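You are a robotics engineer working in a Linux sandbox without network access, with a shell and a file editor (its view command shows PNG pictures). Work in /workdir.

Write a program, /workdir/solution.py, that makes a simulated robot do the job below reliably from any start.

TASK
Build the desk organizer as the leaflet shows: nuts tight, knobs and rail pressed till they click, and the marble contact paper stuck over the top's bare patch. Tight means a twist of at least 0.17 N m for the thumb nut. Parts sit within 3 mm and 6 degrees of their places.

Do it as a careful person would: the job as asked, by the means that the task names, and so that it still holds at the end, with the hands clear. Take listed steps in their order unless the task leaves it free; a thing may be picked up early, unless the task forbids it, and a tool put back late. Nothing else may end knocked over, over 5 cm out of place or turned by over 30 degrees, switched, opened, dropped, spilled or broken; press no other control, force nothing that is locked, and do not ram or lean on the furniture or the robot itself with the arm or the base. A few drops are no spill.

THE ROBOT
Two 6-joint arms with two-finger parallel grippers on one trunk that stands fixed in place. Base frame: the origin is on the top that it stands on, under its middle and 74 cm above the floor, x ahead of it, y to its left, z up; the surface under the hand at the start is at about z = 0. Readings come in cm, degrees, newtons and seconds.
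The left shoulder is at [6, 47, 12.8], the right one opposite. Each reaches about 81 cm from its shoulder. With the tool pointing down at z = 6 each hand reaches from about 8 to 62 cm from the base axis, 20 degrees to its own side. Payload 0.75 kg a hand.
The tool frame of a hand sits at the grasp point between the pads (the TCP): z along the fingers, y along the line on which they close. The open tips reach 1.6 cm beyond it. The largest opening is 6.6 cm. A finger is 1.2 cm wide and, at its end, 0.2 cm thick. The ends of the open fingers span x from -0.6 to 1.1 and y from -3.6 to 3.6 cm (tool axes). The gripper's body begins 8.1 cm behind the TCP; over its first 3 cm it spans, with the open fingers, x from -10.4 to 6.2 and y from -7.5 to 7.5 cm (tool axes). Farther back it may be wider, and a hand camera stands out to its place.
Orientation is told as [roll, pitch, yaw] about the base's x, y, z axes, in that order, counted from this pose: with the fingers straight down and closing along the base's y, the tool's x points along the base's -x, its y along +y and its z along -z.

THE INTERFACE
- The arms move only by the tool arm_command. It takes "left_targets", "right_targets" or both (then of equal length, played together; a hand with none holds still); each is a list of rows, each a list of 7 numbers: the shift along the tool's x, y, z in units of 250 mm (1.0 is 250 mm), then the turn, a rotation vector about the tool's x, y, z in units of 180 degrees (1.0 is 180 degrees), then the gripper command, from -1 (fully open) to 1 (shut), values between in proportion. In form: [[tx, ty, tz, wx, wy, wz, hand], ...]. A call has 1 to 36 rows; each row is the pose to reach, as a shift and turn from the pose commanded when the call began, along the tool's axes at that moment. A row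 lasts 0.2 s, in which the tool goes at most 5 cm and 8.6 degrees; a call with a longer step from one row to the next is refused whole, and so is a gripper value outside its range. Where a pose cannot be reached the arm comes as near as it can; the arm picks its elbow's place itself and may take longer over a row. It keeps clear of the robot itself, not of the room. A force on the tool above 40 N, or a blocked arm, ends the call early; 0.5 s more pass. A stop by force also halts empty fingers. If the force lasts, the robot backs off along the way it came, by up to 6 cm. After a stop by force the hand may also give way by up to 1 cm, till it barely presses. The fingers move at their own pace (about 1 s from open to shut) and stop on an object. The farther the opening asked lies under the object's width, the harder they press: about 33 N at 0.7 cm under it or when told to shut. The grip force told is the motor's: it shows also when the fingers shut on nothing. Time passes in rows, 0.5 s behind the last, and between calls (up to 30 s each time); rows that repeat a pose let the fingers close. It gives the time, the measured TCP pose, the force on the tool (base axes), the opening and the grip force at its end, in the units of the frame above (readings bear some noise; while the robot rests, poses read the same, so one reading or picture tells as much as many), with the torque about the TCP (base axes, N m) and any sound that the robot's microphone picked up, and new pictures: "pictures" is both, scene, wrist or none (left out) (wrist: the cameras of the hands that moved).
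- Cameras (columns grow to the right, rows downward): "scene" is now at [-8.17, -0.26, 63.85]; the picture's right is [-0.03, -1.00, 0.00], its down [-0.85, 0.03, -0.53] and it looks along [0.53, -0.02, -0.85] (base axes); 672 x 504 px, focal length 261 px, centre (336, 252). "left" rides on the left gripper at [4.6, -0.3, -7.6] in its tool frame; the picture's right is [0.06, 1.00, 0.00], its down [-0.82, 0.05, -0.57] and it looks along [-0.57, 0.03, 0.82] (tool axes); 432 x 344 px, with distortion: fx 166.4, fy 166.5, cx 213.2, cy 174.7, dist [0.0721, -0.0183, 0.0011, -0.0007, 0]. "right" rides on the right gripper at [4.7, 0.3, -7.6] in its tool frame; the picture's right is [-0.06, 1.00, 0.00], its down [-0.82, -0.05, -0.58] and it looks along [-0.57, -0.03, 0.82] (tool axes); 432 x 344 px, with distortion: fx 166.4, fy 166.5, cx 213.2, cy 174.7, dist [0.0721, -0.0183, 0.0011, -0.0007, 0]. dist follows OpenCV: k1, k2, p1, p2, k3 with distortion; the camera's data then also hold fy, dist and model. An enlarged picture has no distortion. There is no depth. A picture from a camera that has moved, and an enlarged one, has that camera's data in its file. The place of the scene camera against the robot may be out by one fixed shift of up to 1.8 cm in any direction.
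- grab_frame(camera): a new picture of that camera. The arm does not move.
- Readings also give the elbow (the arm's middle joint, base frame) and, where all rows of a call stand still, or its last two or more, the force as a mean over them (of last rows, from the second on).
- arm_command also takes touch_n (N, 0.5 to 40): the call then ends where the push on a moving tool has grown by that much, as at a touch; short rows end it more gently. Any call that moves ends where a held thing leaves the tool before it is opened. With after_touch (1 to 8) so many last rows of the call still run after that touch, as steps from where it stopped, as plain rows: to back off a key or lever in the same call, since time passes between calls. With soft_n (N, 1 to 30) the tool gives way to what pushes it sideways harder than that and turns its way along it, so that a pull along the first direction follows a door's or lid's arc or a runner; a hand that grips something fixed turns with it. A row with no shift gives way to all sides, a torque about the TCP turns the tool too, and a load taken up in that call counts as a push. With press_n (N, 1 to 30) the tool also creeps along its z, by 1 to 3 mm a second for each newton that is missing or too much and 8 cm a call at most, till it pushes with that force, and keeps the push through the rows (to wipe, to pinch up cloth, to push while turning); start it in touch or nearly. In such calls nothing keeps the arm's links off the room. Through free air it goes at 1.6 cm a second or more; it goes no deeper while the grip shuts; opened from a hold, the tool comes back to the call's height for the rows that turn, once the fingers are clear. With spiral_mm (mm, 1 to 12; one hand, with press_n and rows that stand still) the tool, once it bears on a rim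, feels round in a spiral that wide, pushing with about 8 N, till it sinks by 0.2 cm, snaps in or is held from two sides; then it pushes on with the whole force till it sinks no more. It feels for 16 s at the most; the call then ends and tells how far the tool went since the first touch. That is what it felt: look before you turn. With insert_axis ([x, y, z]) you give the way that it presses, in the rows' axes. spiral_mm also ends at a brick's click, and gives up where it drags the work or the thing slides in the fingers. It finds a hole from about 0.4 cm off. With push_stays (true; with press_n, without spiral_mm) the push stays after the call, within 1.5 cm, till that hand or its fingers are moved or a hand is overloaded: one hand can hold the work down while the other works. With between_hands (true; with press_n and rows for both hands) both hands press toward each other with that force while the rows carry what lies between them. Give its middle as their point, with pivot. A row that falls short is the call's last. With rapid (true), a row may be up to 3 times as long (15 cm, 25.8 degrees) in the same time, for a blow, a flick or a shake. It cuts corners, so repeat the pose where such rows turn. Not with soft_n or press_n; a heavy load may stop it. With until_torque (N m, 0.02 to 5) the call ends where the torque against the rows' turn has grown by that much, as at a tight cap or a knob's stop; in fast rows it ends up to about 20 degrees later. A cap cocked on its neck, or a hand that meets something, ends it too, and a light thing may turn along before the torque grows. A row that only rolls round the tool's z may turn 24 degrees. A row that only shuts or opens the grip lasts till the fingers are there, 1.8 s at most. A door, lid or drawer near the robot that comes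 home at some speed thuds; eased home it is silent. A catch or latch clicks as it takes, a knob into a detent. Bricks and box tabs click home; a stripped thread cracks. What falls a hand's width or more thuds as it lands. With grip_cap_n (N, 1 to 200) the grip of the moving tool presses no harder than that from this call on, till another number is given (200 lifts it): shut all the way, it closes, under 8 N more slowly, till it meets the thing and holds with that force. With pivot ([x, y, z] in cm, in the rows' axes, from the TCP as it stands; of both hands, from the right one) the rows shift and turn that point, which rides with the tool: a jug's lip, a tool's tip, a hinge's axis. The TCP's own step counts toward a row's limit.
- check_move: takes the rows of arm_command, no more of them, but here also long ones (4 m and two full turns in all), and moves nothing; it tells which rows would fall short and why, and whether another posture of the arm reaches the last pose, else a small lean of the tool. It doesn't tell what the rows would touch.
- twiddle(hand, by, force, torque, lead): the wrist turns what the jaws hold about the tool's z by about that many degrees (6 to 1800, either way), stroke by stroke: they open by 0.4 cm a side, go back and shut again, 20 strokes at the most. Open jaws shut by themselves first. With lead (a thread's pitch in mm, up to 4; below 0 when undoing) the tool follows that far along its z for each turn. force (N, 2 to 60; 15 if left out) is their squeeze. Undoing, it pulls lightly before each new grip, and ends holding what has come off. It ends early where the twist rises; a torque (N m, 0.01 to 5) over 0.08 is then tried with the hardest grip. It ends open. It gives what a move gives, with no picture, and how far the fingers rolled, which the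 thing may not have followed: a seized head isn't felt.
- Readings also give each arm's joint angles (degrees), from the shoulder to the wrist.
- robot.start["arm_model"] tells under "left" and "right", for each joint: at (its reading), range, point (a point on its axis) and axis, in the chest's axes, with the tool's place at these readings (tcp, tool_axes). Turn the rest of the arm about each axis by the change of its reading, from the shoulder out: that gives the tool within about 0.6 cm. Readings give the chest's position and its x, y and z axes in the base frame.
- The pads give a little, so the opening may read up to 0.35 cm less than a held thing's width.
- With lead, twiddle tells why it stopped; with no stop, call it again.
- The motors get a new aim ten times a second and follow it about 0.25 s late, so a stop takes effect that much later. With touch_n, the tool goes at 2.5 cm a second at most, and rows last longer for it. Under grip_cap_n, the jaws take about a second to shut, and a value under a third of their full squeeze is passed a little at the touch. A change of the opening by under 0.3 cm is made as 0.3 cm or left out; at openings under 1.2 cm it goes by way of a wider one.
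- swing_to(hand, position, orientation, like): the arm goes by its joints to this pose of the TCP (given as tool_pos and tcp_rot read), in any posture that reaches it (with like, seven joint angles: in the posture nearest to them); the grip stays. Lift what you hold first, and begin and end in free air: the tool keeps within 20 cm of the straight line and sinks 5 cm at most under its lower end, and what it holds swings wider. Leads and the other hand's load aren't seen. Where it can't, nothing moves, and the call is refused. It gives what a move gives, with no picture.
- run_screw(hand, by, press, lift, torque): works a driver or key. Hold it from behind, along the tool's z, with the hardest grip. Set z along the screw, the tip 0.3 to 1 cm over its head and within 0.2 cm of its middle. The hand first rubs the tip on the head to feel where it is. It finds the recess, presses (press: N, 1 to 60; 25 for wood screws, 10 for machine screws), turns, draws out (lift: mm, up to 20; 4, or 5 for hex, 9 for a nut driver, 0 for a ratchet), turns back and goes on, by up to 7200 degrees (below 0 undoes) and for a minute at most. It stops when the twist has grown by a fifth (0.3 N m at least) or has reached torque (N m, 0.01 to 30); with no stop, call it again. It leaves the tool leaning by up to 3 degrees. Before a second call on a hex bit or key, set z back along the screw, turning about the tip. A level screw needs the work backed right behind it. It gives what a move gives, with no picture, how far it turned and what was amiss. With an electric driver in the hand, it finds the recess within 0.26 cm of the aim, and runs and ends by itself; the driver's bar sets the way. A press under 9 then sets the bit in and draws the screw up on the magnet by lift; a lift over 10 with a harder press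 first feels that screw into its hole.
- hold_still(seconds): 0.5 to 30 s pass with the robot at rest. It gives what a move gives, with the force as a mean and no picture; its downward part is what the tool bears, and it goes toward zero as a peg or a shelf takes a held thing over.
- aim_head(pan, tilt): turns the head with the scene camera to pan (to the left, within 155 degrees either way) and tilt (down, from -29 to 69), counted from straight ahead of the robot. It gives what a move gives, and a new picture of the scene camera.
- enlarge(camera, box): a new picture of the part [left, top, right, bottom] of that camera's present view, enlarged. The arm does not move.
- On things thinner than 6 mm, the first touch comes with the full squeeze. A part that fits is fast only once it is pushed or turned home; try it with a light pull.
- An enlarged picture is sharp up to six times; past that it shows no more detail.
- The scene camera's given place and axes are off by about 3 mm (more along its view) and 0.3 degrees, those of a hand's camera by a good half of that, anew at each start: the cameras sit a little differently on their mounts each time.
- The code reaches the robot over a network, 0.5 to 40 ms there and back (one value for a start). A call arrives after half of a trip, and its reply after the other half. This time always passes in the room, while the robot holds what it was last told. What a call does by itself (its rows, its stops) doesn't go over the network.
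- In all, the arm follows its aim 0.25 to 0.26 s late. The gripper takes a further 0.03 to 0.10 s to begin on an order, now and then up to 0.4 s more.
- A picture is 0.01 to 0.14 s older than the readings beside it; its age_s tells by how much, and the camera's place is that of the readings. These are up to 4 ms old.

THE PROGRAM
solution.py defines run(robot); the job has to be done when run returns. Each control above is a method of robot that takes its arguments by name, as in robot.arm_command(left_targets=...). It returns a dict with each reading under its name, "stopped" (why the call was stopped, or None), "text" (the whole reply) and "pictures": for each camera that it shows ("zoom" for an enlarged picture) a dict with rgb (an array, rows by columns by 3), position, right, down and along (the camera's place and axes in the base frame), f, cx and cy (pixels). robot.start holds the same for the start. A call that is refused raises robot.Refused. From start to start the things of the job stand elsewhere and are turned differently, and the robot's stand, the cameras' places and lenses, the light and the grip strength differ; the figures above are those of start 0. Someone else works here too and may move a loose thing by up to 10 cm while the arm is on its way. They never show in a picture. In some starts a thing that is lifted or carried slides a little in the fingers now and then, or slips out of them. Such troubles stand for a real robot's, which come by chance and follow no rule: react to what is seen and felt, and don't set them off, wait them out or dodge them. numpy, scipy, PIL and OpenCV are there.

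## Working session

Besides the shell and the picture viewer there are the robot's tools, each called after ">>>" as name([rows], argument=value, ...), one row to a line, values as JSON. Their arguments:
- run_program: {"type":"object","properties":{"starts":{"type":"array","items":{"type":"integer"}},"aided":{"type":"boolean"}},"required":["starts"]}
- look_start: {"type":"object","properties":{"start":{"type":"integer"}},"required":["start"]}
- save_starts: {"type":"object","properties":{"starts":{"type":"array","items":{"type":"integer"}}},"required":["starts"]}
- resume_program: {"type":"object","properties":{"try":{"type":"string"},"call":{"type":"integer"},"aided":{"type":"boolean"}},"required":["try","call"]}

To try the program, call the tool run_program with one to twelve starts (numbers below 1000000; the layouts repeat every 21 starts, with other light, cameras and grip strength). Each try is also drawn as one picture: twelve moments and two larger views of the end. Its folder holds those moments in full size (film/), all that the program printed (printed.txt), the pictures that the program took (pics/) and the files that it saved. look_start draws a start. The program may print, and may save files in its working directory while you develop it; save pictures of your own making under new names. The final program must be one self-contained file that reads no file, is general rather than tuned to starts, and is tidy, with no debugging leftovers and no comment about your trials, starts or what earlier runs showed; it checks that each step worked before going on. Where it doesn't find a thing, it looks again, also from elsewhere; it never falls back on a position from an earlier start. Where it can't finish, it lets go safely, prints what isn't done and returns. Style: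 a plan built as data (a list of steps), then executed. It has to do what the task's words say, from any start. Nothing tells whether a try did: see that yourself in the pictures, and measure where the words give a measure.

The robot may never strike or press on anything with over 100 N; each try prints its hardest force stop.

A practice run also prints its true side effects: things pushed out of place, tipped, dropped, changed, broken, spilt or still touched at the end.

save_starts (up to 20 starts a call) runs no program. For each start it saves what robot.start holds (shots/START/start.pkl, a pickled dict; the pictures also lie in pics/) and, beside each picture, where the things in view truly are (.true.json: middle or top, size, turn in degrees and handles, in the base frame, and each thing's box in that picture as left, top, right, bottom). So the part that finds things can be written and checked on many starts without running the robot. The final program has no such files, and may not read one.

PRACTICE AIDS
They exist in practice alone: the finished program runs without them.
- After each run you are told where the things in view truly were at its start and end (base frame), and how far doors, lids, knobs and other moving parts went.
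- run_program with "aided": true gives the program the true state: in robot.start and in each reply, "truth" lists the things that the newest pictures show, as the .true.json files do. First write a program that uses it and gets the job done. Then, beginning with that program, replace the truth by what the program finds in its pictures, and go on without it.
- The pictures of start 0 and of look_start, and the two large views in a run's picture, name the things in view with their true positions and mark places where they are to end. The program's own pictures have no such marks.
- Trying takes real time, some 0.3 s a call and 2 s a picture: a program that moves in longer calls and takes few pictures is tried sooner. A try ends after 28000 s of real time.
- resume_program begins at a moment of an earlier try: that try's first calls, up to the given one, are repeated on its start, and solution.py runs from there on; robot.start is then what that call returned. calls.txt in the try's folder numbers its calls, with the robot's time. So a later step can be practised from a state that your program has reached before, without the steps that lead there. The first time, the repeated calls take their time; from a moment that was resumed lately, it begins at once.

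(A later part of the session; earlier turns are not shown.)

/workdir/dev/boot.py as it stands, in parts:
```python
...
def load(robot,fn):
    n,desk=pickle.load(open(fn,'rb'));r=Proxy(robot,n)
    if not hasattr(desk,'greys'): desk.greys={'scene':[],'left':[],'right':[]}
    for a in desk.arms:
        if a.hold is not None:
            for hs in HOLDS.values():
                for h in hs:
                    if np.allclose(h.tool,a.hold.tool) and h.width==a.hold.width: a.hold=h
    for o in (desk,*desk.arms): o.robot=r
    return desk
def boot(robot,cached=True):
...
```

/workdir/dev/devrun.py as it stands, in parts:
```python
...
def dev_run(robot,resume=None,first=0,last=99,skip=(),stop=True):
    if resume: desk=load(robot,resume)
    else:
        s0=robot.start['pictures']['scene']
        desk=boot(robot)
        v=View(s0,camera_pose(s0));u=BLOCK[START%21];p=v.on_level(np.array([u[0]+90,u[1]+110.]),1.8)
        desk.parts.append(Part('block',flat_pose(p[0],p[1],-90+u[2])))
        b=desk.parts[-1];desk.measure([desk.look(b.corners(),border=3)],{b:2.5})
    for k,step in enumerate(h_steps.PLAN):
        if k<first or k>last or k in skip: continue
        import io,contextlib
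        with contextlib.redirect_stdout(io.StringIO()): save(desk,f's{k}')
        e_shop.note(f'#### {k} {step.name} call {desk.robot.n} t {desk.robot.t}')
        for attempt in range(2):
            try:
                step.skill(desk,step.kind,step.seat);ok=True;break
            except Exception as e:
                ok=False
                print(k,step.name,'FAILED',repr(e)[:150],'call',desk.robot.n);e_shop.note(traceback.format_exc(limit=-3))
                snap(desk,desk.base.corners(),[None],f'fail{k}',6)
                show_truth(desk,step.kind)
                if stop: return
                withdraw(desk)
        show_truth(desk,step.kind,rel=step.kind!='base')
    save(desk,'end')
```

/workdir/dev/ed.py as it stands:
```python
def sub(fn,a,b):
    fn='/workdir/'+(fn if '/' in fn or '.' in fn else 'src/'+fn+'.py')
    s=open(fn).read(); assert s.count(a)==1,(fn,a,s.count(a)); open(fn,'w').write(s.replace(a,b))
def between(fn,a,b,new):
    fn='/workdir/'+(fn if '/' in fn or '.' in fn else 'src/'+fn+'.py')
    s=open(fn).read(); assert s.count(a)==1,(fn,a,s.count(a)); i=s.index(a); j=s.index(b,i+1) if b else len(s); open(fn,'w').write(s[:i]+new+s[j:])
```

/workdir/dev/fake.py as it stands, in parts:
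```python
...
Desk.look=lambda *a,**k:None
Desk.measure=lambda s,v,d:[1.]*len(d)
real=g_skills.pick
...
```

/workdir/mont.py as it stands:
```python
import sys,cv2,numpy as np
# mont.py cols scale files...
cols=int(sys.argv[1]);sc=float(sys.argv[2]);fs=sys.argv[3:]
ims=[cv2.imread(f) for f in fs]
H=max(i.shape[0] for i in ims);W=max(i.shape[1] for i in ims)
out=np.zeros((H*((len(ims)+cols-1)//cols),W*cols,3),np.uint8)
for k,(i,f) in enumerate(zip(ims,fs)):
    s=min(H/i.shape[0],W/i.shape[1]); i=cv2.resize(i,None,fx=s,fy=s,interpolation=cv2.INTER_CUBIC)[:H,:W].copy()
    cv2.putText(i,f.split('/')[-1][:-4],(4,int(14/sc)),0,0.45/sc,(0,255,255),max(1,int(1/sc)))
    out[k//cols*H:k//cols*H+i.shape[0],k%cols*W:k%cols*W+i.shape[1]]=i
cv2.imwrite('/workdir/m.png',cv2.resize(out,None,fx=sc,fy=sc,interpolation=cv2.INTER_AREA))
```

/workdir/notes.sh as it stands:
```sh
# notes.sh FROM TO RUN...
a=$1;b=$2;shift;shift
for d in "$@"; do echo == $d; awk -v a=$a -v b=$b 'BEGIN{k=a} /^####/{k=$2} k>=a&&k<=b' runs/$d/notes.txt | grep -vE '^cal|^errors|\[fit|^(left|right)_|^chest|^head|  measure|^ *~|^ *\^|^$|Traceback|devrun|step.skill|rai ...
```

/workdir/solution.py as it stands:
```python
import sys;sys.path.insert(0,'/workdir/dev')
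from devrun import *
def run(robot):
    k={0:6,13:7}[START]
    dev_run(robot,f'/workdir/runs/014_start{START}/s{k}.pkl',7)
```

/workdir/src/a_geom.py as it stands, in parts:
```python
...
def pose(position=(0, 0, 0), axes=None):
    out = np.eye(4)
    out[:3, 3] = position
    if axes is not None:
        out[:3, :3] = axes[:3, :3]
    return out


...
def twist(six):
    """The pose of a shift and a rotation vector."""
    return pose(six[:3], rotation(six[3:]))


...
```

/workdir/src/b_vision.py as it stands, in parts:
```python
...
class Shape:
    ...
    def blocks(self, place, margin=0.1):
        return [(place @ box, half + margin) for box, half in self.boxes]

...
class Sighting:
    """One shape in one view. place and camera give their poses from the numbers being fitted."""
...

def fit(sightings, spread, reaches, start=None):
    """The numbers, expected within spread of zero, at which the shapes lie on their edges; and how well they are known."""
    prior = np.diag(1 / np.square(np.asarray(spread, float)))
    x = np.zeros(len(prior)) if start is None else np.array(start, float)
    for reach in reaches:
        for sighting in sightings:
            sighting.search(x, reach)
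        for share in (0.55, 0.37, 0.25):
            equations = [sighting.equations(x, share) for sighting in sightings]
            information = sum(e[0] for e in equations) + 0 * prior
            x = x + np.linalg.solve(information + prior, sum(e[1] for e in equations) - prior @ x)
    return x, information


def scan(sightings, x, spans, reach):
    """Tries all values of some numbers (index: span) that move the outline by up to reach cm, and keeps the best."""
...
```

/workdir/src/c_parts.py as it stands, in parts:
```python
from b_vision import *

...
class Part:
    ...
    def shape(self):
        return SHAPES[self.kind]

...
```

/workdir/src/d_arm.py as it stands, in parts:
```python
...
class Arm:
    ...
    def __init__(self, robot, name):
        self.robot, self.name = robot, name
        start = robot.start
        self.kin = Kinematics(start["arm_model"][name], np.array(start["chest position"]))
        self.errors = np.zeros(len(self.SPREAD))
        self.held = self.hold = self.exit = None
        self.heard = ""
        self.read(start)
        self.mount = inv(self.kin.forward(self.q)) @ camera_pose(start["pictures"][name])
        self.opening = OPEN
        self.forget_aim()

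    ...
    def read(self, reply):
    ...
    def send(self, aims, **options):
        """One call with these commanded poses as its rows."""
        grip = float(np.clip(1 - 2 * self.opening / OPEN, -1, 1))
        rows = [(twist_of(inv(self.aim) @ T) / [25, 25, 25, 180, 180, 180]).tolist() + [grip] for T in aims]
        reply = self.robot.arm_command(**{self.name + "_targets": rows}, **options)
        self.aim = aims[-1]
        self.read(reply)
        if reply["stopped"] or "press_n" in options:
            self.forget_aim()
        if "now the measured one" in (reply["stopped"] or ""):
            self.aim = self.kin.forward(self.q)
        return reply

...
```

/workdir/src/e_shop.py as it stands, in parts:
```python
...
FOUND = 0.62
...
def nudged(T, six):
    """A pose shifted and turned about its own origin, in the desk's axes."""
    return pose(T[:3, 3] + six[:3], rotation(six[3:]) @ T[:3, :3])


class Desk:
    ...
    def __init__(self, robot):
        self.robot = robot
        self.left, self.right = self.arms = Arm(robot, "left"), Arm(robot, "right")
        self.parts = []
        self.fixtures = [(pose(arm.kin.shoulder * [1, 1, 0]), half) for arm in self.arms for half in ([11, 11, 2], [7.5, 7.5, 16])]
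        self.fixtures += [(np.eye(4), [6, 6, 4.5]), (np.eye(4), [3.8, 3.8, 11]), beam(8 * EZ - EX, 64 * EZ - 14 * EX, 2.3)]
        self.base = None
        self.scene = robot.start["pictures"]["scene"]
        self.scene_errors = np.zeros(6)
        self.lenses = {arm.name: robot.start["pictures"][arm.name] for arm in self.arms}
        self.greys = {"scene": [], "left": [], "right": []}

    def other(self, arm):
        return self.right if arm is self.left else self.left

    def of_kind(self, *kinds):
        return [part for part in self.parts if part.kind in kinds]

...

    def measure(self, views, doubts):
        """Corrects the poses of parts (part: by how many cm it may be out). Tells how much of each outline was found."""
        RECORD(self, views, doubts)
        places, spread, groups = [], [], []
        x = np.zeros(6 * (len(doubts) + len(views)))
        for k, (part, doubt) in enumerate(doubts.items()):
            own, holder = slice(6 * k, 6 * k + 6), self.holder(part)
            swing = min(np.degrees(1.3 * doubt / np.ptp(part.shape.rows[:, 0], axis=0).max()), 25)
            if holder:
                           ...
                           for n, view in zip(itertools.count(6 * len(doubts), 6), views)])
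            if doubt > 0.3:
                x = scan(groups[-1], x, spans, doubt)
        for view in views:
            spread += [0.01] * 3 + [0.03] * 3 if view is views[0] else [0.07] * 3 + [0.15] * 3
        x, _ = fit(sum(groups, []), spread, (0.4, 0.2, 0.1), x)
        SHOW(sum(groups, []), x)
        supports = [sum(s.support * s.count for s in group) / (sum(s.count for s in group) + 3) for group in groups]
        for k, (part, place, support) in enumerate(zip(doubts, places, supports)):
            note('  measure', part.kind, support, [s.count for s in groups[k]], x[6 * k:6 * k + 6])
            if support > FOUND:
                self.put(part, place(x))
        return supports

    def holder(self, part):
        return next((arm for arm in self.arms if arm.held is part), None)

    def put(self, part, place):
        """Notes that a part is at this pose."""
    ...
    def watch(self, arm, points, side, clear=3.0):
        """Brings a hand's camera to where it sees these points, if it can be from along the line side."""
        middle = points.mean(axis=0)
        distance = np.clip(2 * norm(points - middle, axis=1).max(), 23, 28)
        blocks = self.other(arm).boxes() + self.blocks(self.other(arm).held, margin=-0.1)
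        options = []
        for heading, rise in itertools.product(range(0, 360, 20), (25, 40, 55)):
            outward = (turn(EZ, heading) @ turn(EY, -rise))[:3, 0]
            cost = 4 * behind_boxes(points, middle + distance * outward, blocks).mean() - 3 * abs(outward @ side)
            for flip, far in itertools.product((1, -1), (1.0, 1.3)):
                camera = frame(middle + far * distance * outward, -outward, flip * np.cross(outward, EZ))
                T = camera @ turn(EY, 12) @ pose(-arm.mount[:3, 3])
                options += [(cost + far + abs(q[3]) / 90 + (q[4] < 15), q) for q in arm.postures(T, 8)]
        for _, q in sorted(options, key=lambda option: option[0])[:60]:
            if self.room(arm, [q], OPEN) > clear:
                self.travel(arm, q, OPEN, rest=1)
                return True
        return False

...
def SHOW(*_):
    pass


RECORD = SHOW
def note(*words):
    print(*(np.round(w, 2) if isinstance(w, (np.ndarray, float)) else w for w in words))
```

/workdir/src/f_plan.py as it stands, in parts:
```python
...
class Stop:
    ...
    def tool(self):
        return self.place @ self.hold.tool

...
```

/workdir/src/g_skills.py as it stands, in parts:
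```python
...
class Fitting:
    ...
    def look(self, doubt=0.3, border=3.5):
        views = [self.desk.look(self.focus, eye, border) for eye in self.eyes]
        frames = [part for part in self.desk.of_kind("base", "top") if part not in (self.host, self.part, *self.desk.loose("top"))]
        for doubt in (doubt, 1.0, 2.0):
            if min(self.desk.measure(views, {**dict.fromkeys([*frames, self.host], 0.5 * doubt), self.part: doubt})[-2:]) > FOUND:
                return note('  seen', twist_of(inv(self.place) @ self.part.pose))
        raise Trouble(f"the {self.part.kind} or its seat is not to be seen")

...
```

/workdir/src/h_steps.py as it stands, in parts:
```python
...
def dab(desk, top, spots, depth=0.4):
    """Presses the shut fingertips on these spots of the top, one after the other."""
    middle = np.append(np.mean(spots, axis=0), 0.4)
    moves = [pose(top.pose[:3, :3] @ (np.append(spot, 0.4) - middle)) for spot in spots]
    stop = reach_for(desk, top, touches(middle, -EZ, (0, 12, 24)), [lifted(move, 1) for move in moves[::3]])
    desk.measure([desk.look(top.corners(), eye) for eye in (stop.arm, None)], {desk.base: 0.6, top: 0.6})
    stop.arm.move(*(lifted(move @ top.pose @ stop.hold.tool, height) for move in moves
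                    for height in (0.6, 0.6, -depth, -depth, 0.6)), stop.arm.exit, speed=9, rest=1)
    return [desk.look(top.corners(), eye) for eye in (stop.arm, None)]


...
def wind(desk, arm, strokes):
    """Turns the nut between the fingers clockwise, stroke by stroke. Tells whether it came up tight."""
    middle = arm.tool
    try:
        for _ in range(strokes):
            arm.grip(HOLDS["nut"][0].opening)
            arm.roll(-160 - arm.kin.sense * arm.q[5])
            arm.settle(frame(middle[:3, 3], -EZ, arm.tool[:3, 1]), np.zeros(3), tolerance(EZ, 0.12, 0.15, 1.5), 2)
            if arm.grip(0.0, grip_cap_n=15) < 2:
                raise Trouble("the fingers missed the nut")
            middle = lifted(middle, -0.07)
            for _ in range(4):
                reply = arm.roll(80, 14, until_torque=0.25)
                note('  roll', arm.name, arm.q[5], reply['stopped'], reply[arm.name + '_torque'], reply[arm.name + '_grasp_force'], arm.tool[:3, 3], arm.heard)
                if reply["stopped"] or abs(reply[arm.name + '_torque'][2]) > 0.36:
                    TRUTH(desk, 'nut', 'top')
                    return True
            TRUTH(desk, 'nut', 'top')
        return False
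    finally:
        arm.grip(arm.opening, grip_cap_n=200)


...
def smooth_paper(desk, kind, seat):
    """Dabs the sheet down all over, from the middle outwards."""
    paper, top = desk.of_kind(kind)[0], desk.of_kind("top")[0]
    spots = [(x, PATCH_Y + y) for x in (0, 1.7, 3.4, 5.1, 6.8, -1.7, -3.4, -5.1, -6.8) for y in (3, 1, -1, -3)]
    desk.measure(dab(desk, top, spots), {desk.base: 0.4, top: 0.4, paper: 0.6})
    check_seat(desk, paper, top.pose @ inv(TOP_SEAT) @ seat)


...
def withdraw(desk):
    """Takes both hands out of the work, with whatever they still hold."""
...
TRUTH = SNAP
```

```bash
cd /workdir; sh notes.sh 7 7 016_start0 | grep -v "TRUE top\| 1.1\] yaw"; grep measure runs/016_start0/notes.txt | tail -9 | sed 's/  */ /g'; cd runs/016_start0; python3 ../../mont.py 3 0.66 fits/003.jpg fits/004.jpg fits/006.jpg $(ls fits/* | tail -6 | head -2)
```

```text
== 016_start0
#### 7 start the left nut call 172 t 0
leg nut True left 1.14 .0 [73.25 52.79 44.64 -.36 83.57 67.45] [51.99 15.89 94.41 -.34 70.73 -4.23] []
 gripped nut 2.23 [-.02 .18 .47 -.03 .44 -.13]
 seen [-.11 -.08 1.97 .23 .91 -.03]
 lined [-.01 .02 -.05 .16 -.3 -.01]
 seen [.02 . 1.16 .33 -.21 -.01]
 lined [.02 . -.04 .33 -.21 -.01]
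 feel [.05 -. .98]
 feel [. .01 .89]
 feel [-.02 .06 .61]
 felt [-.02 .06 .61]
 roll left 79.53 None [-.02, .05, .17] 13.2 [31.88 13.7 9.75] 
 roll left -.45 None [-.19, .03, .16] 12.6 [31.97 13.72 9.73] 
 roll left -79.89 None [.1, .18, .15] 12.6 [32.02 13.72 9.72] 
 roll left -160.29 None [.07, .11, .11] 13.0 [32.05 13.65 9.71] 
 TRUE nut [-13.51 .11 9.] yaw -109 tilt 0 [7.9, 10.0]
 roll left 80.27 None [.17, .0, .09] 13.2 [32.04 13.75 9.68] 
 roll left 1.03 None [-.03, .21, .12] 13.2 [31.97 13.7 9.66] 
 roll left -79.08 None [-.04, .01, .16] 13.2 [31.84 13.69 9.65] 
 roll left -159.18 None [-.18, -.05, .12] 12.7 [31.9 13.81 9.63] 
 TRUE nut [-13.52 .01 8.9] yaw -69 tilt 0 [7.8, 9.9]
 roll left 80.09 None [.01, .06, .16] 12.9 [31.9 13.74 9.6] 
 roll left -.04 None [-.13, -.1, .09] 13.1 [31.95 13.79 9.6] 
 roll left -79.72 None [.14, .22, .15] 13.0 [31.97 13.8 9.58] 
 roll left -159.81 None [.06, .03, .09] 12.4 [31.95 13.76 9.56] 
 TRUE nut [-13.62 .01 8.8] yaw -27 tilt 0 [7.7, 9.8]
 roll left 80.24 None [.02, .17, .19] 13.0 [31.92 13.81 9.54] 
 roll left .12 None [.07, .19, .12] 12.4 [31.93 13.85 9.52] 
 roll left -79.86 None [.08, .11, .09] 12.5 [31.93 13.85 9.5] 
 roll left -160.19 None [.16, .09, .14] 12.8 [31.98 13.86 9.47] 
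 TRUE nut [-13.61 .11 8.7] yaw 13 tilt 0 [7.6, 9.7]
 File "/workdir/src/h_steps.py", line 165, in start_nut
 job.look(.4, 5)
 File "/workdir/src/g_skills.py", line 177, in look
d_arm.Trouble: the nut or its seat is not to be seen
 TRUE nut [-13.61 .11 8.7] yaw 13 tilt 0 [7.6, 9.7]
 measure top 0.47 [52, 81] [-0.03 0.14 -0.01 0.01 -0.2 -0.07]
 measure base 0.0 [0, 0] [0. 0. 0. 0. 0. 0.]
 measure nut 0.69 [80, 90] [ 0.07 0.28 -0.03 3.12 -2.33 -0. ]
 measure top 0.47 [51, 81] [-0.04 0.14 -0.03 0.1 -0.25 -0.08]
 measure base 0.0 [0, 0] [0. 0. 0. 0. 0. 0.]
 measure nut 0.69 [80, 89] [ 0.05 0.09 0.03 2.65 -1.41 -0. ]
 measure top 0.47 [51, 81] [-0.04 0.15 -0.03 0.02 -0.21 -0.07]
 measure base 0.0 [0, 0] [0. 0. 0. 0. 0. 0.]
 measure nut 0.72 [81, 89] [ 0.01 0.05 0.02 1.5 -0.56 0. ]
```

View /workdir/m.png

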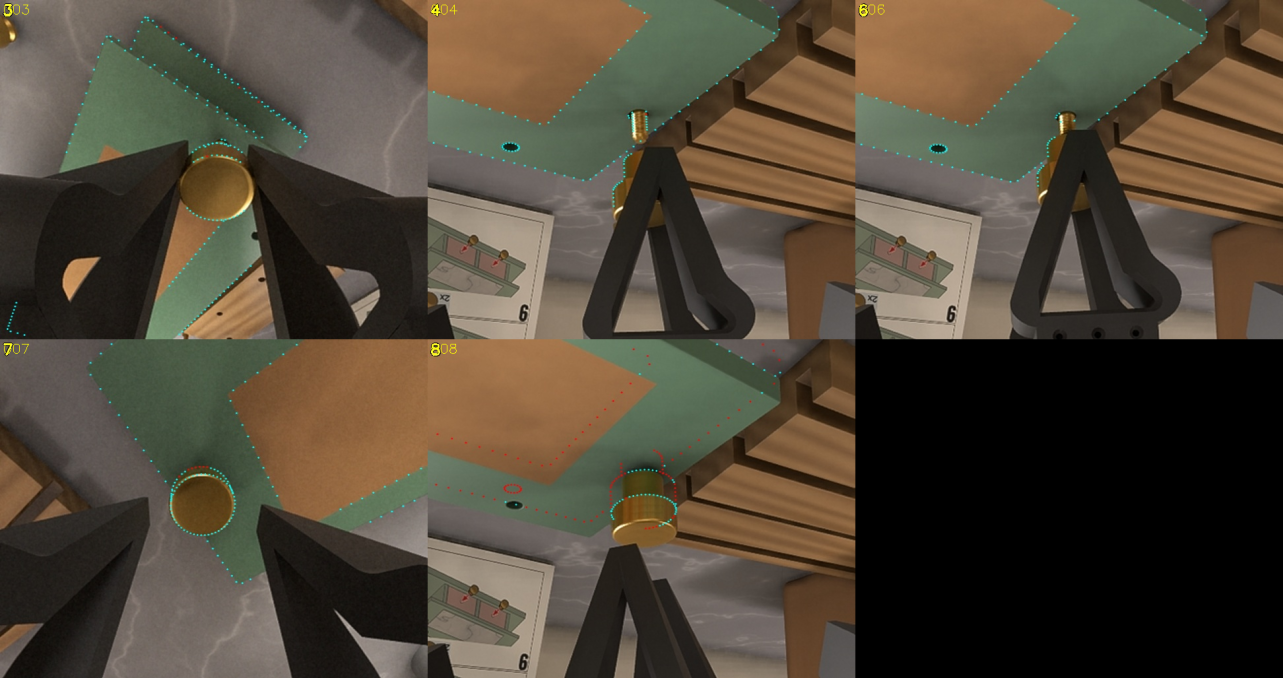

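```bash
cd /workdir/runs/016_start0; ls pics | head -30 | tr '\n' ' '; for f in pics/*zoom*.json; do case $f in *true*) ;; *) python3 -c "
import json,sys;d=json.load(open('$f'));print('$f',d['position'],d['along'])";; esac; done; grep measure notes.txt | head -7 | sed 's/  */ /g'; python3 - <<'EOF'
import sys;sys.path.insert(0,'/workdir/dev')
import os;os.chdir('/workdir')
from boot import *
for n in (3,5,7):
    desk,views,d=pickle.load(open(f'runs/016_start0/rec/{n:03d}.pkl','rb'))
    print(views[1].pose[:3,3],desk.base.pose[:3,3],desk.of_kind('top')[0].pose[:3,3])
EOF
```

```text
200_scene.json 200_scene.png 203_zoom.json 203_zoom.png 204_zoom.json 204_zoom.png 215_zoom.json 215_zoom.png 216_zoom.json 216_zoom.png 219_zoom.json 219_zoom.png 220_zoom.json 220_zoom.png 234_scene.json 234_scene.png 244_scene.json 244_scene.png 253_scene.json 253_scene.png 261_scene.json 261_scene.png 265_zoom.json 265_zoom.png 266_zoom.json 266_zoom.png 267_zoom.json 267_zoom.png 268_scene.json 268_scene.png pics/203_zoom.json [17.56, -7.42, 13.61] [0.5742, -0.0152, -0.8185]
pics/204_zoom.json [-7.77, 0.01, 64.27] [0.5725, 0.0005, -0.8199]
pics/215_zoom.json [28.98, 17.85, 18.71] [0.3352, -0.4376, -0.8343]
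pics/216_zoom.json [15.82, -0.61, 19.73] [0.7853, 0.6144, -0.0758]
pics/219_zoom.json [29.07, 17.97, 17.86] [0.3437, -0.4546, -0.8217]
pics/220_zoom.json [15.81, -0.62, 19.69] [0.7851, 0.6145, -0.0766]
pics/265_zoom.json [35.99, 12.22, 20.02] [-0.5172, 0.283, -0.8077]
pics/266_zoom.json [15.77, -0.61, 19.23] [0.7837, 0.6155, -0.0841]
pics/267_zoom.json [-7.77, 0.01, 64.27] [0.5725, 0.0005, -0.8199]
 measure nut 0.83 [83, 3] [ 0.13 -0.31 -0. -0. 0. -0. ]
 measure top 0.98 [90, 88] [0.18 0.16 0.18 0.3 0.01 0.44]
 measure base 0.88 [57, 16] [ 0.17 0.13 0. -0. -0. -0.05]
 measure nut 0.94 [47, 19] [-0.04 0. -0.04 -0.19 0.9 0. ]
 measure top 0.97 [97, 83] [-0.22 -0.11 -0.06 -0.06 0.07 -0.19]
 measure base 0.85 [57, 2] [-0. 0.05 0. 0. 0. 0. ]
 measure nut 0.94 [46, 16] [ 0.01 0. -0.01 -0.16 0.09 -0. ]
[15.697 -0.129 19.577] [32.364 -0.11  -0.025] [32.384  3.318  6.886]
[15.697 -0.129 19.577] [32.53   0.02  -0.023] [32.73   3.604  7.064]
[15.697 -0.129 19.577] [32.529  0.07  -0.022] [32.506  3.543  7.003]
```

```bash
cd /workdir/dev; cat > /tmp/e.py <<'EOF'
from ed import *
sub('d_arm','self.held = self.hold = self.exit = None','self.held = self.hold = self.exit = self.partner = None')
sub('d_arm','''        self.read(reply)
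        if reply["stopped"] or "press_n"''','''        for arm in (self, self.partner):
            arm.read(reply)
        if reply["stopped"] or "press_n"''')
sub('e_shop','''        self.parts = []
''','''        self.left.partner, self.right.partner = self.right, self.left
        self.parts = []
''')
between('e_shop','    def other(self','    def of_kind','')
import re
for m in ('e_shop','f_plan','g_skills','h_steps'):
    fn=f'/workdir/src/{m}.py';s=open(fn).read();s=re.sub(r'(?:self|desk)\.other\(([\w.]+)\)',r'\1.partner',s);open(fn,'w').write(s)
sub('e_shop','''        for k, (part, place, support) in enumerate(zip(doubts, places, supports)):
''','''        for k, (part, place, support) in sorted(enumerate(zip(doubts, places, supports)), key=lambda row: row[1][0] is not self.base):
''')
sub('dev/boot.py','''    if not hasattr(desk,'greys')''','''    desk.left.partner,desk.right.partner=desk.right,desk.left
    if not hasattr(desk,'greys')''')
sub('h_steps','''                note('  roll', arm.name, arm.q[5], reply['stopped'], reply[arm.name + '_torque'], reply[arm.name + '_grasp_force'], arm.tool[:3, 3], arm.heard)
                if reply["stopped"] or abs(reply[arm.name + '_torque'][2]) > 0.36:
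''','''                if reply["stopped"] or abs(reply[arm.name + '_torque'][2]) > 0.36:
                    note('  roll', arm.name, arm.q[5], reply[arm.name + '_torque'], reply[arm.name + '_grasp_force'], arm.tool[:3, 3], arm.heard, reply['stopped'])
''')
sub('h_steps','''            TRUTH(desk, 'nut', 'top')
        return False''','''        return False''')
EOF
PYTHONPATH=. python3 /tmp/e.py; python3 fake.py 0; grep -n "" ../runs/016_start0/log.txt | sed -n '33,38p' | cut -c1-250
```

```text
0 <32,1,-87:11> nut*R5 papeR5 drawR5 PARK:knob draw*R4 sim 668 cpu 21
33:205 t249.9 arm_command {'left_targets': 15}  left joints allow a turn about the tool's z of: [330.0, -10.0]
34:206 t250.8 arm_command {'left_targets': 2}  left joints allow a turn about the tool's z of: [330.0, -10.0]
35:207 t252.8 arm_command {'left_targets': 2, 'grip_cap_n': 15}  left joints allow a turn about the tool's z of: [330.0, -10.0]
36:208 t255.5 arm_command {'left_targets': 6, 'until_torque': 0.25}  left joints allow a turn about the tool's z of: [250.0, -90.0]
37:209 t257.2 arm_command {'left_targets': 6, 'until_torque': 0.25}  left joints allow a turn about the tool's z of: [170.0, -170.0]
38:210 t258.9 arm_command {'left_targets': 6, 'until_torque': 0.25}  left joints allow a turn about the tool's z of: [90.0, -250.0]
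```

>>> resume_program(try="014_start0", call=172, aided=true)

```text
start 0: the program ran to its end; ended at 295 s after 65 calls; force stops 0; side effects: none; picture: runs/017_start0/film.png
truly, at the start (base frame, cm): organizer base middle [32.0, 0.7, 4.2], turned -87.0 degrees; short upright middle [27.4, 40.1, 3.6], turned -81.0 degrees; short upright middle [29.4, 27.7, 3.6], turned -81.0 degrees; short upright middle [32.9, 34.6, 3.6], turned -81.0 degrees; back panel middle [37.5, 35.4, 3.6], turned -81.0 degrees; top panel middle [42.0, 36.1, 6.6], turned -81.0 degrees; little drawer middle [48.3, -28.7, 4.9], turned 103.0 degrees; little drawer middle [32.0, -45.2, 4.9], turned -179.0 degrees; tall cup middle [16.0, -27.1, 4.5], turned -104.0 degrees; short cup middle [8.9, -7.8, 2.3], turned -84.0 degrees; marble contact paper middle [35.8, -26.8, 6.0], turned -98.0 degrees; thumb nut middle [22.2, -8.1, 1.1], turned 173.0 degrees; thumb nut middle [63.0, -26.9, 1.1], turned 103.0 degrees; drawer knob middle [53.0, 30.0, 1.3], turned 25.0 degrees; drawer knob middle [19.3, 10.4, 1.3], turned 72.0 degrees; brass rail middle [49.3, -5.3, 2.1], turned 46.0 degrees
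truly, at the end (base frame, cm): organizer base middle [32.2, 0.6, 4.2], turned -87.0 degrees; short upright middle [32.1, -4.0, 3.8], turned -177.0 degrees; short upright middle [31.2, 12.0, 3.8], turned -177.0 degrees; short upright middle [31.6, 4.0, 3.8], turned 3.0 degrees; back panel middle [37.0, 4.3, 3.8], turned -87.0 degrees; top panel middle [32.1, 4.0, 7.0], turned -87.0 degrees; little drawer middle [48.3, -28.7, 4.9], turned 103.0 degrees; little drawer middle [32.0, -45.2, 4.9], turned -179.0 degrees; tall cup middle [16.0, -27.1, 4.5], turned -104.0 degrees; short cup middle [8.9, -7.8, 2.3], turned -84.0 degrees; marble contact paper middle [35.8, -26.8, 6.0], turned -98.0 degrees; thumb nut middle [31.5, 14.2, 8.7], turned -74.0 degrees; thumb nut middle [63.0, -26.9, 1.1], turned 103.0 degrees; drawer knob middle [53.0, 30.0, 1.3], turned 25.0 degrees; drawer knob middle [19.3, 10.4, 1.3], turned 72.0 degrees; brass rail middle [49.3, -5.3, 2.1], turned 46.0 degrees
7 start the left nut FAILED Trouble('the nut or its seat is not to be seen') call 235
```

```bash
cd /workdir; grep measure runs/017_start0/notes.txt | tail -15 | head -9| sed 's/  */ /g'; cd runs/017_start0; python3 ../../mont.py 3 0.6 fits/006.jpg $(ls fits/* | tail -6 | head -2)
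```

```text
 measure base 0.93 [57, 16] [ 0.19 0.19 0. -0. 0. 0.01]
 measure top 0.98 [86, 93] [0.12 0.18 0.13 0.1 0.01 0.21]
 measure nut 0.9 [52, 35] [ 0. 0.01 -0.02 -0.06 1.74 -0.01]
 measure base 0.89 [58, 13] [-0.01 0.03 0. 0. 0. -0. ]
 measure top 0.98 [98, 96] [-0.03 0.02 -0.02 0.06 -0.03 -0.13]
 measure nut 0.9 [51, 34] [-0.01 0.01 0.01 -0.17 -0.79 -0. ]
 measure base 0.0 [0, 0] [0. 0. 0. 0. 0. 0.]
 measure top 0.98 [54, 88] [-0.17 0.15 -0.01 -0.08 -0.02 0.48]
 measure nut 0.94 [80, 111] [-0.23 0.14 0.02 0.55 0.6 -0. ]
```

View /workdir/m.png

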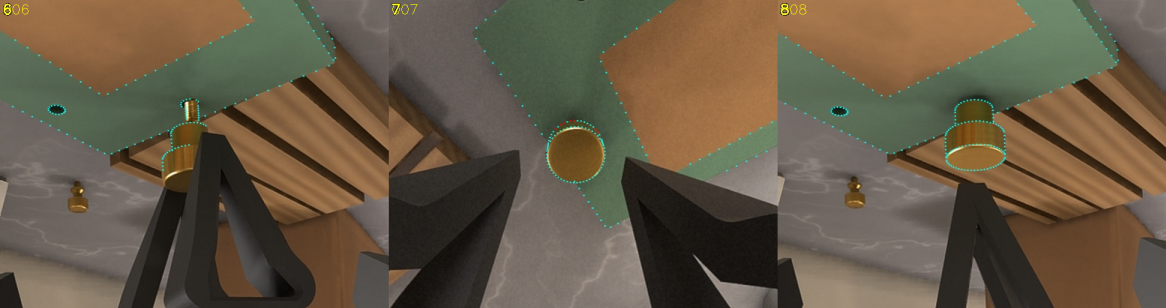

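```bash
cd /workdir/dev; cat > /tmp/e.py <<'EOF'
from ed import *
between('e_shop','    def measure(self','    def holder','''    def freedom(self, part, doubt, first, rides):
        """A part's pose as a function of the fitted numbers, their spread, and the spans over which to try them."""
        own, holder, before, base = slice(first, first + 6), self.holder(part), part.pose, self.base.pose
        swing = min(np.degrees(1.3 * doubt / np.ptp(part.shape.rows[:, 0], axis=0).max()), 25)
        if holder:
            pad, swing = holder.tool @ pose(PAD), max(swing, 7 * doubt)
            rest = inv(pad) @ before
            return (lambda x: pad @ twist(x[own]) @ rest, [doubt / 2, 0.05, doubt / 2, 0.7, swing, 0.7],
                    {first: doubt, first + 2: doubt, first + 4: swing})
        loose = [doubt / 2, *[min(5 * doubt, 3)] * 2] if part.seat is not None else [0.05, 1, 1] if part.kind in PANELS else [0.02] * 3
        return (lambda x: nudged(base, rides * x[:6]) @ inv(base) @ nudged(before, x[own]),
                [doubt, doubt, *loose, 0.01 if part.kind in ROUND else swing],
                {first: doubt, first + 1: doubt} | ({} if part.kind in ROUND else {first + 5: swing}))

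    def measure(self, views, doubts):
        """Corrects the poses of parts (part: by how many cm it may be out). Tells whether all of them were found."""
        RECORD(self, views, doubts)
        roofs = [top for top in self.of_kind("top") if top.seat is not None and self.base in doubts and top not in doubts]
        doubts = dict.fromkeys([self.base] * (self.base in doubts) + roofs, 0.06) | doubts
        places, spans, groups, spread = {}, {}, {}, []
        for k, (part, doubt) in enumerate(doubts.items()):
            rides = part.seat is not None and self.base in doubts
            places[part], own_spread, spans[part] = self.freedom(part, doubt, 6 * k, rides)
            spread += own_spread
            groups[part] = [Sighting(view, part.shape, places[part], lambda x, n=n, view=view: view.pose @ twist(x[n:n + 6]),
                                     self.blocks(part), COLOURS.get(part.kind),
                                     [*range(6 * rides), *range(6 * k, 6 * k + 6), *range(n, n + 6)])
                            for n, view in zip(itertools.count(6 * len(doubts), 6), views)]
        for view in views:
            spread += [0.01] * 3 + [0.03] * 3 if view is views[0] else [0.07] * 3 + [0.15] * 3
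        sightings, x = sum(groups.values(), []), np.zeros(len(spread))
        for roof in roofs:
            groups[roof] = groups[self.base] = groups[roof] + groups[self.base]
        for part, doubt in doubts.items():
            if doubt > 0.3:
                x = scan(groups[part], x, spans[part], doubt)
        x, _ = fit(sightings, spread, (0.4, 0.2, 0.1), x)
        SHOW(sightings, x)
        found = [part for part in doubts if support(groups[part]) > FOUND]
        for k, part in enumerate(doubts):
            note('  measure', part.kind, support(groups[part]), [s.count for s in groups[part]], x[6 * k:6 * k + 6])
        for part in found:
            self.put(part, places[part](x))
        return len(found) == len(doubts)

''')
sub('b_vision','def fit(','''def support(sightings):
    """The share of the outlines that lies on edges."""
    return sum(s.support * s.count for s in sightings) / (sum(s.count for s in sightings) + 3)


def fit(''')
import re
for m in ('g_skills','h_steps'):
    fn=f'/workdir/src/{m}.py';s=open(fn).read();s=re.sub(r'if (desk\.measure\(.*\))\[\d\] < FOUND:',r'if not \1:',s);open(fn,'w').write(s)
between('g_skills','        frames = [part for','                return note','''        for doubt in (doubt, 1.0, 2.0):
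            hosts = {self.host: 0.5 * doubt} if self.host.kind == "drawer" else {}
            if self.desk.measure(views, {self.desk.base: 0.5 * doubt, **hosts, self.part: doubt}):
''')
sub('h_steps','{desk.base: 0.6, top: 0.6})','{desk.base: 0.6} | ({top: 0.5} if top.seat[2, 3] > ROOF - 0.2 else {}))')
sub('h_steps','{desk.base: 0.4, top: 0.4, paper: 0.6}','{desk.base: 0.4, paper: 0.6}')
sub('dev/fake.py','[1.]*len(d)','True')
sub('dev/devrun.py','''                if stop: return
''','''                if stop: return
                if attempt==0 and stop is None: withdraw(desk);break
''')
EOF
PYTHONPATH=. python3 /tmp/e.py; python3 fake.py 0; cat rep.py; cd ..; sed -i 's/,7)$/,7,stop=None)/' solution.py
```

```text
0 <32,1,-87:11> nut*R5 papeR5 drawR5 PARK:knob draw*R4 sim 668 cpu 21
import sys;sys.path.insert(0,'/workdir/dev')
from util import *
import e_shop
IMS=[]
def show(ss,x):
    vs=[]
    for s in ss:
        if not any(s.view is v for v in vs): vs.append(s.view)
    for v in vs: IMS.append(draw([s for s in ss if s.view is v],x,1.5 if v.size[0]<500 else 1))
e_shop.SHOW=show
def rec(run,n):
    return pickle.load(open(f'/workdir/runs/{run}/rec/{n:03d}.pkl','rb'))
def rect(v,T,xr,yr,s=150,step=.2):
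    xs=np.arange(xr[0],xr[1],1/s);ys=np.arange(yr[1],yr[0],-1/s)
    P=np.stack([*np.meshgrid(xs,ys),np.zeros((len(ys),len(xs)))],-1)
    im=cv2.remap(v.rgb[...,::-1].copy(),v.project(apply(T,P)).astype(np.float32),None,cv2.INTER_CUBIC);o=im.copy()
    for k in range(-100,100):
        c=(255,255,0) if k%5 else (0,0,255)
        cv2.line(o,(int((k*step-xr[0])*s),0),(int((k*step-xr[0])*s),9999),c);cv2.line(o,(0,int((yr[1]-k*step)*s)),(9999,int((yr[1]-k*step)*s)),c)
    return cv2.addWeighted(im,.7,o,.3,0)
if __name__=='__main__':
    for n in sys.argv[2:]:
        desk,views,doubts=rec(sys.argv[1],int(n));desk.measure(views,doubts)
    mont(IMS,3)
```

>>> resume_program(try="014_start0", call=172, aided=true)

```text
start 0: the program ran to its end; ended at 374 s after 146 calls; force stops 1, the hardest at 57 N; side effects: org film is still touched; picture: runs/018_start0/film.png
truly, at the start (base frame, cm): organizer base middle [32.0, 0.7, 4.2], turned -87.0 degrees; short upright middle [27.4, 40.1, 3.6], turned -81.0 degrees; short upright middle [29.4, 27.7, 3.6], turned -81.0 degrees; short upright middle [32.9, 34.6, 3.6], turned -81.0 degrees; back panel middle [37.5, 35.4, 3.6], turned -81.0 degrees; top panel middle [42.0, 36.1, 6.6], turned -81.0 degrees; little drawer middle [48.3, -28.7, 4.9], turned 103.0 degrees; little drawer middle [32.0, -45.2, 4.9], turned -179.0 degrees; tall cup middle [16.0, -27.1, 4.5], turned -104.0 degrees; short cup middle [8.9, -7.8, 2.3], turned -84.0 degrees; marble contact paper middle [35.8, -26.8, 6.0], turned -98.0 degrees; thumb nut middle [22.2, -8.1, 1.1], turned 173.0 degrees; thumb nut middle [63.0, -26.9, 1.1], turned 103.0 degrees; drawer knob middle [53.0, 30.0, 1.3], turned 25.0 degrees; drawer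 knob middle [19.3, 10.4, 1.3], turned 72.0 degrees; brass rail middle [49.3, -5.3, 2.1], turned 46.0 degrees
truly, at the end (base frame, cm): organizer base middle [32.3, 0.6, 4.2], turned -87.0 degrees; short upright middle [32.1, -4.0, 3.8], turned -177.0 degrees; short upright middle [31.3, 12.0, 3.8], turned -177.0 degrees; short upright middle [31.7, 4.0, 3.8], turned 3.0 degrees; back panel middle [37.1, 4.2, 3.8], turned -87.0 degrees; top panel middle [32.2, 4.0, 7.0], turned -87.0 degrees; little drawer middle [48.3, -28.7, 4.9], turned 103.0 degrees; little drawer middle [32.0, -45.2, 4.9], turned -179.0 degrees; tall cup middle [16.0, -27.1, 4.5], turned -104.0 degrees; short cup middle [8.9, -7.8, 2.3], turned -84.0 degrees; marble contact paper middle [23.2, -53.4, 30.0], turned 153.0 degrees; thumb nut middle [31.7, 14.2, 8.7], turned -74.0 degrees; thumb nut middle [63.0, -26.9, 1.1], turned 103.0 degrees; drawer knob middle [53.0, 30.0, 1.3], turned 25.0 degrees; drawer knob middle [19.3, 10.4, 1.3], turned 72.0 degrees; brass rail middle [49.3, -5.3, 2.1], turned 46.0 degrees
8 start the right nut FAILED Trouble('the right arm was stopped: stopped in row 5 (right hand): the force on the tool passed its limit at 57 N (the readings are from after the sto call 241
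9 tighten the nuts FAILED Trouble('the nut is out of reach') call 258
10 lay the paper over the patch FAILED Trouble('the paper or its seat is not to be seen') call 276
11 press the paper down FAILED Trouble('the left arm does not reach that far') call 286
12 press the rail in FAILED Trouble('the paper cannot be put out of the way') call 291
13 slide the left drawer in FAILED Trouble('the paper cannot be put out of the way') call 294
14 push the left drawer in FAILED ValueError('min() iterable argument is empty') call 297
15 slide the right drawer in FAILED Trouble('the paper cannot be put out of the way') call 300
16 push the right drawer in FAILED ValueError('min() iterable argument is empty') call 303
17 press the left knob in FAILED ValueError('min() iterable argument is empty') call 306
18 press the right knob in FAILED ValueError('min() iterable argument is empty') call 309
19 set the tall cup in FAILED Trouble('the paper cannot be put out of the way') call 312
20 set the short cup in FAILED Trouble('the paper cannot be put out of the way') call 315
saved end call 318 t 367.6
```

```bash
cd /workdir; sh notes.sh 8 10 018_start0 | grep -v "File\|TRUE nut"; grep -E "^(23[6-9]|24[01]) " runs/018_start0/log.txt | cut -c1-330; grep "measure paper\|\[fit" runs/018_start0/notes.txt | sed 's/  */ /g' | tr '\n' ' '; cd runs/018_start0; ls fits snap | tr '\n' ' '; python3 ../../mont.py 3 0.66 $(ls pics/*scene.png | sed -n 3p) fits/011.jpg fits/013.jpg fits/014.jpg fits/017.jpg snap/*fail10.png
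```

```text
== 018_start0
#### 8 start the right nut call 236 t 292.5
leg nut False right 4.44 .61 [18.79 46.89 56.41 2.87 60.9 4.41] [71.86 1.47 132.08 -1.25 30.78 14.47] []
 arm.move(T @ shift(z=-3), T, speed=6)
 return self.play(path, speed, exact=True, **options)
d_arm.Trouble: the right arm was stopped: stopped in row 5 (right hand): the force on the tool passed its limit at 57 N (the readings are from after the stop); the comman
#### 9 tighten the nuts call 249 t 312.2
reach nut left .22 [51.54 15.38 94.68 -.35 70.96 -7.26] []
 stop = reach_for(desk, nut, HOLDS[kind][:1], arms=[arm])
d_arm.Trouble: the nut is out of reach
#### 10 lay the paper over the patch call 265 t 329.5
leg paper True right 4.0 .9 [72.41 17.04 137.3 -85.19 69.34 60.59] [86.02 45.84 70.09 -71.09 76.56 21.19] []
 gripped paper .33 [.04 -.01 -.07 .2 .17 -.29]
 job.look(doubt)
d_arm.Trouble: the paper or its seat is not to be seen
 TRUE paper [-3.56 .89 11.6] yaw -4 tilt 66 [7.4, 15.9]
 TRUE paper [53.75 -11.93 30.1] yaw -117 tilt 86 [25.3, 34.9]
236 t292.5 grab_frame {'camera': 'scene'}  taken
237 t300.0 arm_command {'left_targets': 31}  left joints allow a turn about the tool's z of: [170.0, -170.0]
238 t303.4 arm_command {'right_targets': 14}  right joints allow a turn about the tool's z of: [170.0, -180.0]
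239 t303.4 enlarge {'camera': 'right', 'box': [167, 90, 260, 163]}  
240 t303.4 enlarge {'camera': 'scene', 'box': [360, 155, 456, 227]}  
241 t305.0 arm_command {'right_targets': 5} stopped in row 5 (right hand): the force on the tool passed its limit at 57 N (the readings are from after the stop); the commanded pose is now the measured one right joints allow a turn about the tool's z of: [170.0, -180.0] | stops so far: 1, the hardest at 57 N | stopped in row 5 (r
 [fit 1 call 176]  [fit 3 call 186]  [fit 5 call 193]  [fit 7 call 235]  [fit 9 call 240]  [fit 12 call 252]  [fit 15 call 268]  measure paper 0.96 [34, 45] [-0.25 -0.31 -0. -0. 0. -0.04]  [fit 17 call 276]  measure paper 0.0 [0, 0] [0. 0. 0. 0. 0. 0.]  [fit 19 call 276]  measure paper 0.0 [0, 0] [0. 0. 0. 0. 0. 0.]  [fit 21 call 276]  measure paper 0.0 [0, 0] [0. 0. 0. 0. 0. 0.]  [fit 24 call 286] fits: 001.jpg 002.jpg 003.jpg 004.jpg 005.jpg 006.jpg 007.jpg 008.jpg 009.jpg 010.jpg 012.jpg 013.jpg 015.jpg 016.jpg 017.jpg 018.jpg 019.jpg 020.jpg 021.jpg 022.jpg 024.jpg 025.jpg  snap: 011_fail8.pkl 011_fail8.png 014_fail9.pkl 014_fail9.png 023_fail10.pkl 023_fail10.png 026_fail11.pkl 026_fail11.png 027_fail12.pkl 027_fail12.png 028_fail13.pkl 028_fail13.png 029_fail14.pkl 029_fail14.png 030_fail15.pkl 030_fail15.png 031_fail16.pkl 031_fail16.png 032_fail17.pkl 032_fail17.png 033_fail18.pkl 033_fail18.png 034_fail19.pkl 034_fail19.png 035_fail20.pkl 035_fail20.png [ WARN:0@0.025] global loadsave.cpp:275 findDecoder imread_('fits/011.jpg'): can't open/read file: check file path/integrity
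[ WARN:0@0.030] global loadsave.cpp:275 findDecoder imread_('fits/014.jpg'): can't open/read file: check file path/integrity
Traceback (most recent call last):
  File "/workdir/runs/018_start0/../../mont.py", line 5, in <module>
    H=max(i.shape[0] for i in ims);W=max(i.shape[1] for i in ims)
  File "/workdir/runs/018_start0/../../mont.py", line 5, in <genexpr>
    H=max(i.shape[0] for i in ims);W=max(i.shape[1] for i in ims)
          ^^^^^^^
AttributeError: 'NoneType' object has no attribute 'shape'
```

View /workdir/m.png

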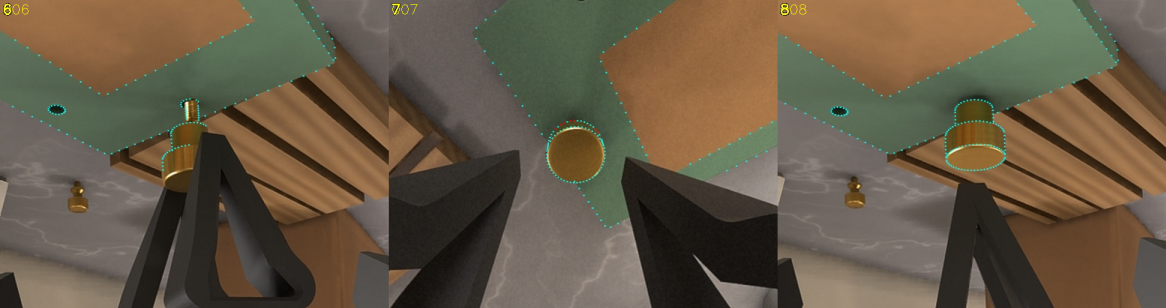

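```bash
cd /workdir/runs/018_start0; python3 ../../mont.py 3 0.66 fits/009.jpg fits/010.jpg $(ls film/*png | sed -n 8p) fits/017.jpg fits/018.jpg snap/*fail10.png; grep -A1 "fit 9 " notes.txt; grep "^241 " log.txt | cut -c330-900; cd /workdir; python3 - <<'EOF'
import json
for s in (0,19):
  for t in json.load(open(f'shots/{s}/pics/000_scene.true.json'))['things']:
    if t['name'] not in ('short upright','little drawer','thumb nut','drawer knob'): print(t['name'],t.get('centre'),t.get('size'),t.get('yaw'),end='; ')
EOF
```

```text
  [fit 9 call 240]
  measure nut 0.97 [96, 109] [-0.18 -0.58 -0.03  0.   -0.    0.  ]
right hand): the force on the tool passed its limit at 57 N (the readings are from after the stop); the commanded pose is now the measured one
organizer base [32.0, 0.7, 4.2] [31.0, 12.0, 8.4] -87.0; back panel [37.5, 35.4, 3.6] [16.8, 0.4, 5.6] -81.0; top panel [42.0, 36.1, 6.6] [22.8, 11.6, 0.8] -81.0; tall cup [16.0, -27.1, 4.5] [4.4, 4.4, 9.0] -104.0; short cup [8.9, -7.8, 2.3] [4.4, 4.4, 4.5] -84.0; marble contact paper [35.8, -26.8, 6.0] [15.6, 7.4, 0.0] -98.0; brass rail [49.3, -5.3, 2.1] [15.1, 1.1, 4.1] 46.0; organizer base [31.5, 0.8, 4.2] [31.0, 12.0, 8.4] -91.0; back panel [39.0, 30.5, 3.6] [16.8, 0.4, 5.6] -91.0; top panel [43.6, 30.4, 6.6] [22.8, 11.6, 0.8] -91.0; tall cup [53.7, -32.7, 4.5] [4.4, 4.4, 9.0] -44.0; short cup [47.5, -11.8, 2.3] [4.4, 4.4, 4.5] -142.0; marble contact paper [39.1, -27.4, 6.0] [15.6, 7.4, 0.0] -75.0; brass rail [16.5, 3.4, 2.1] [15.1, 1.1, 4.1] -105.0; 
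```

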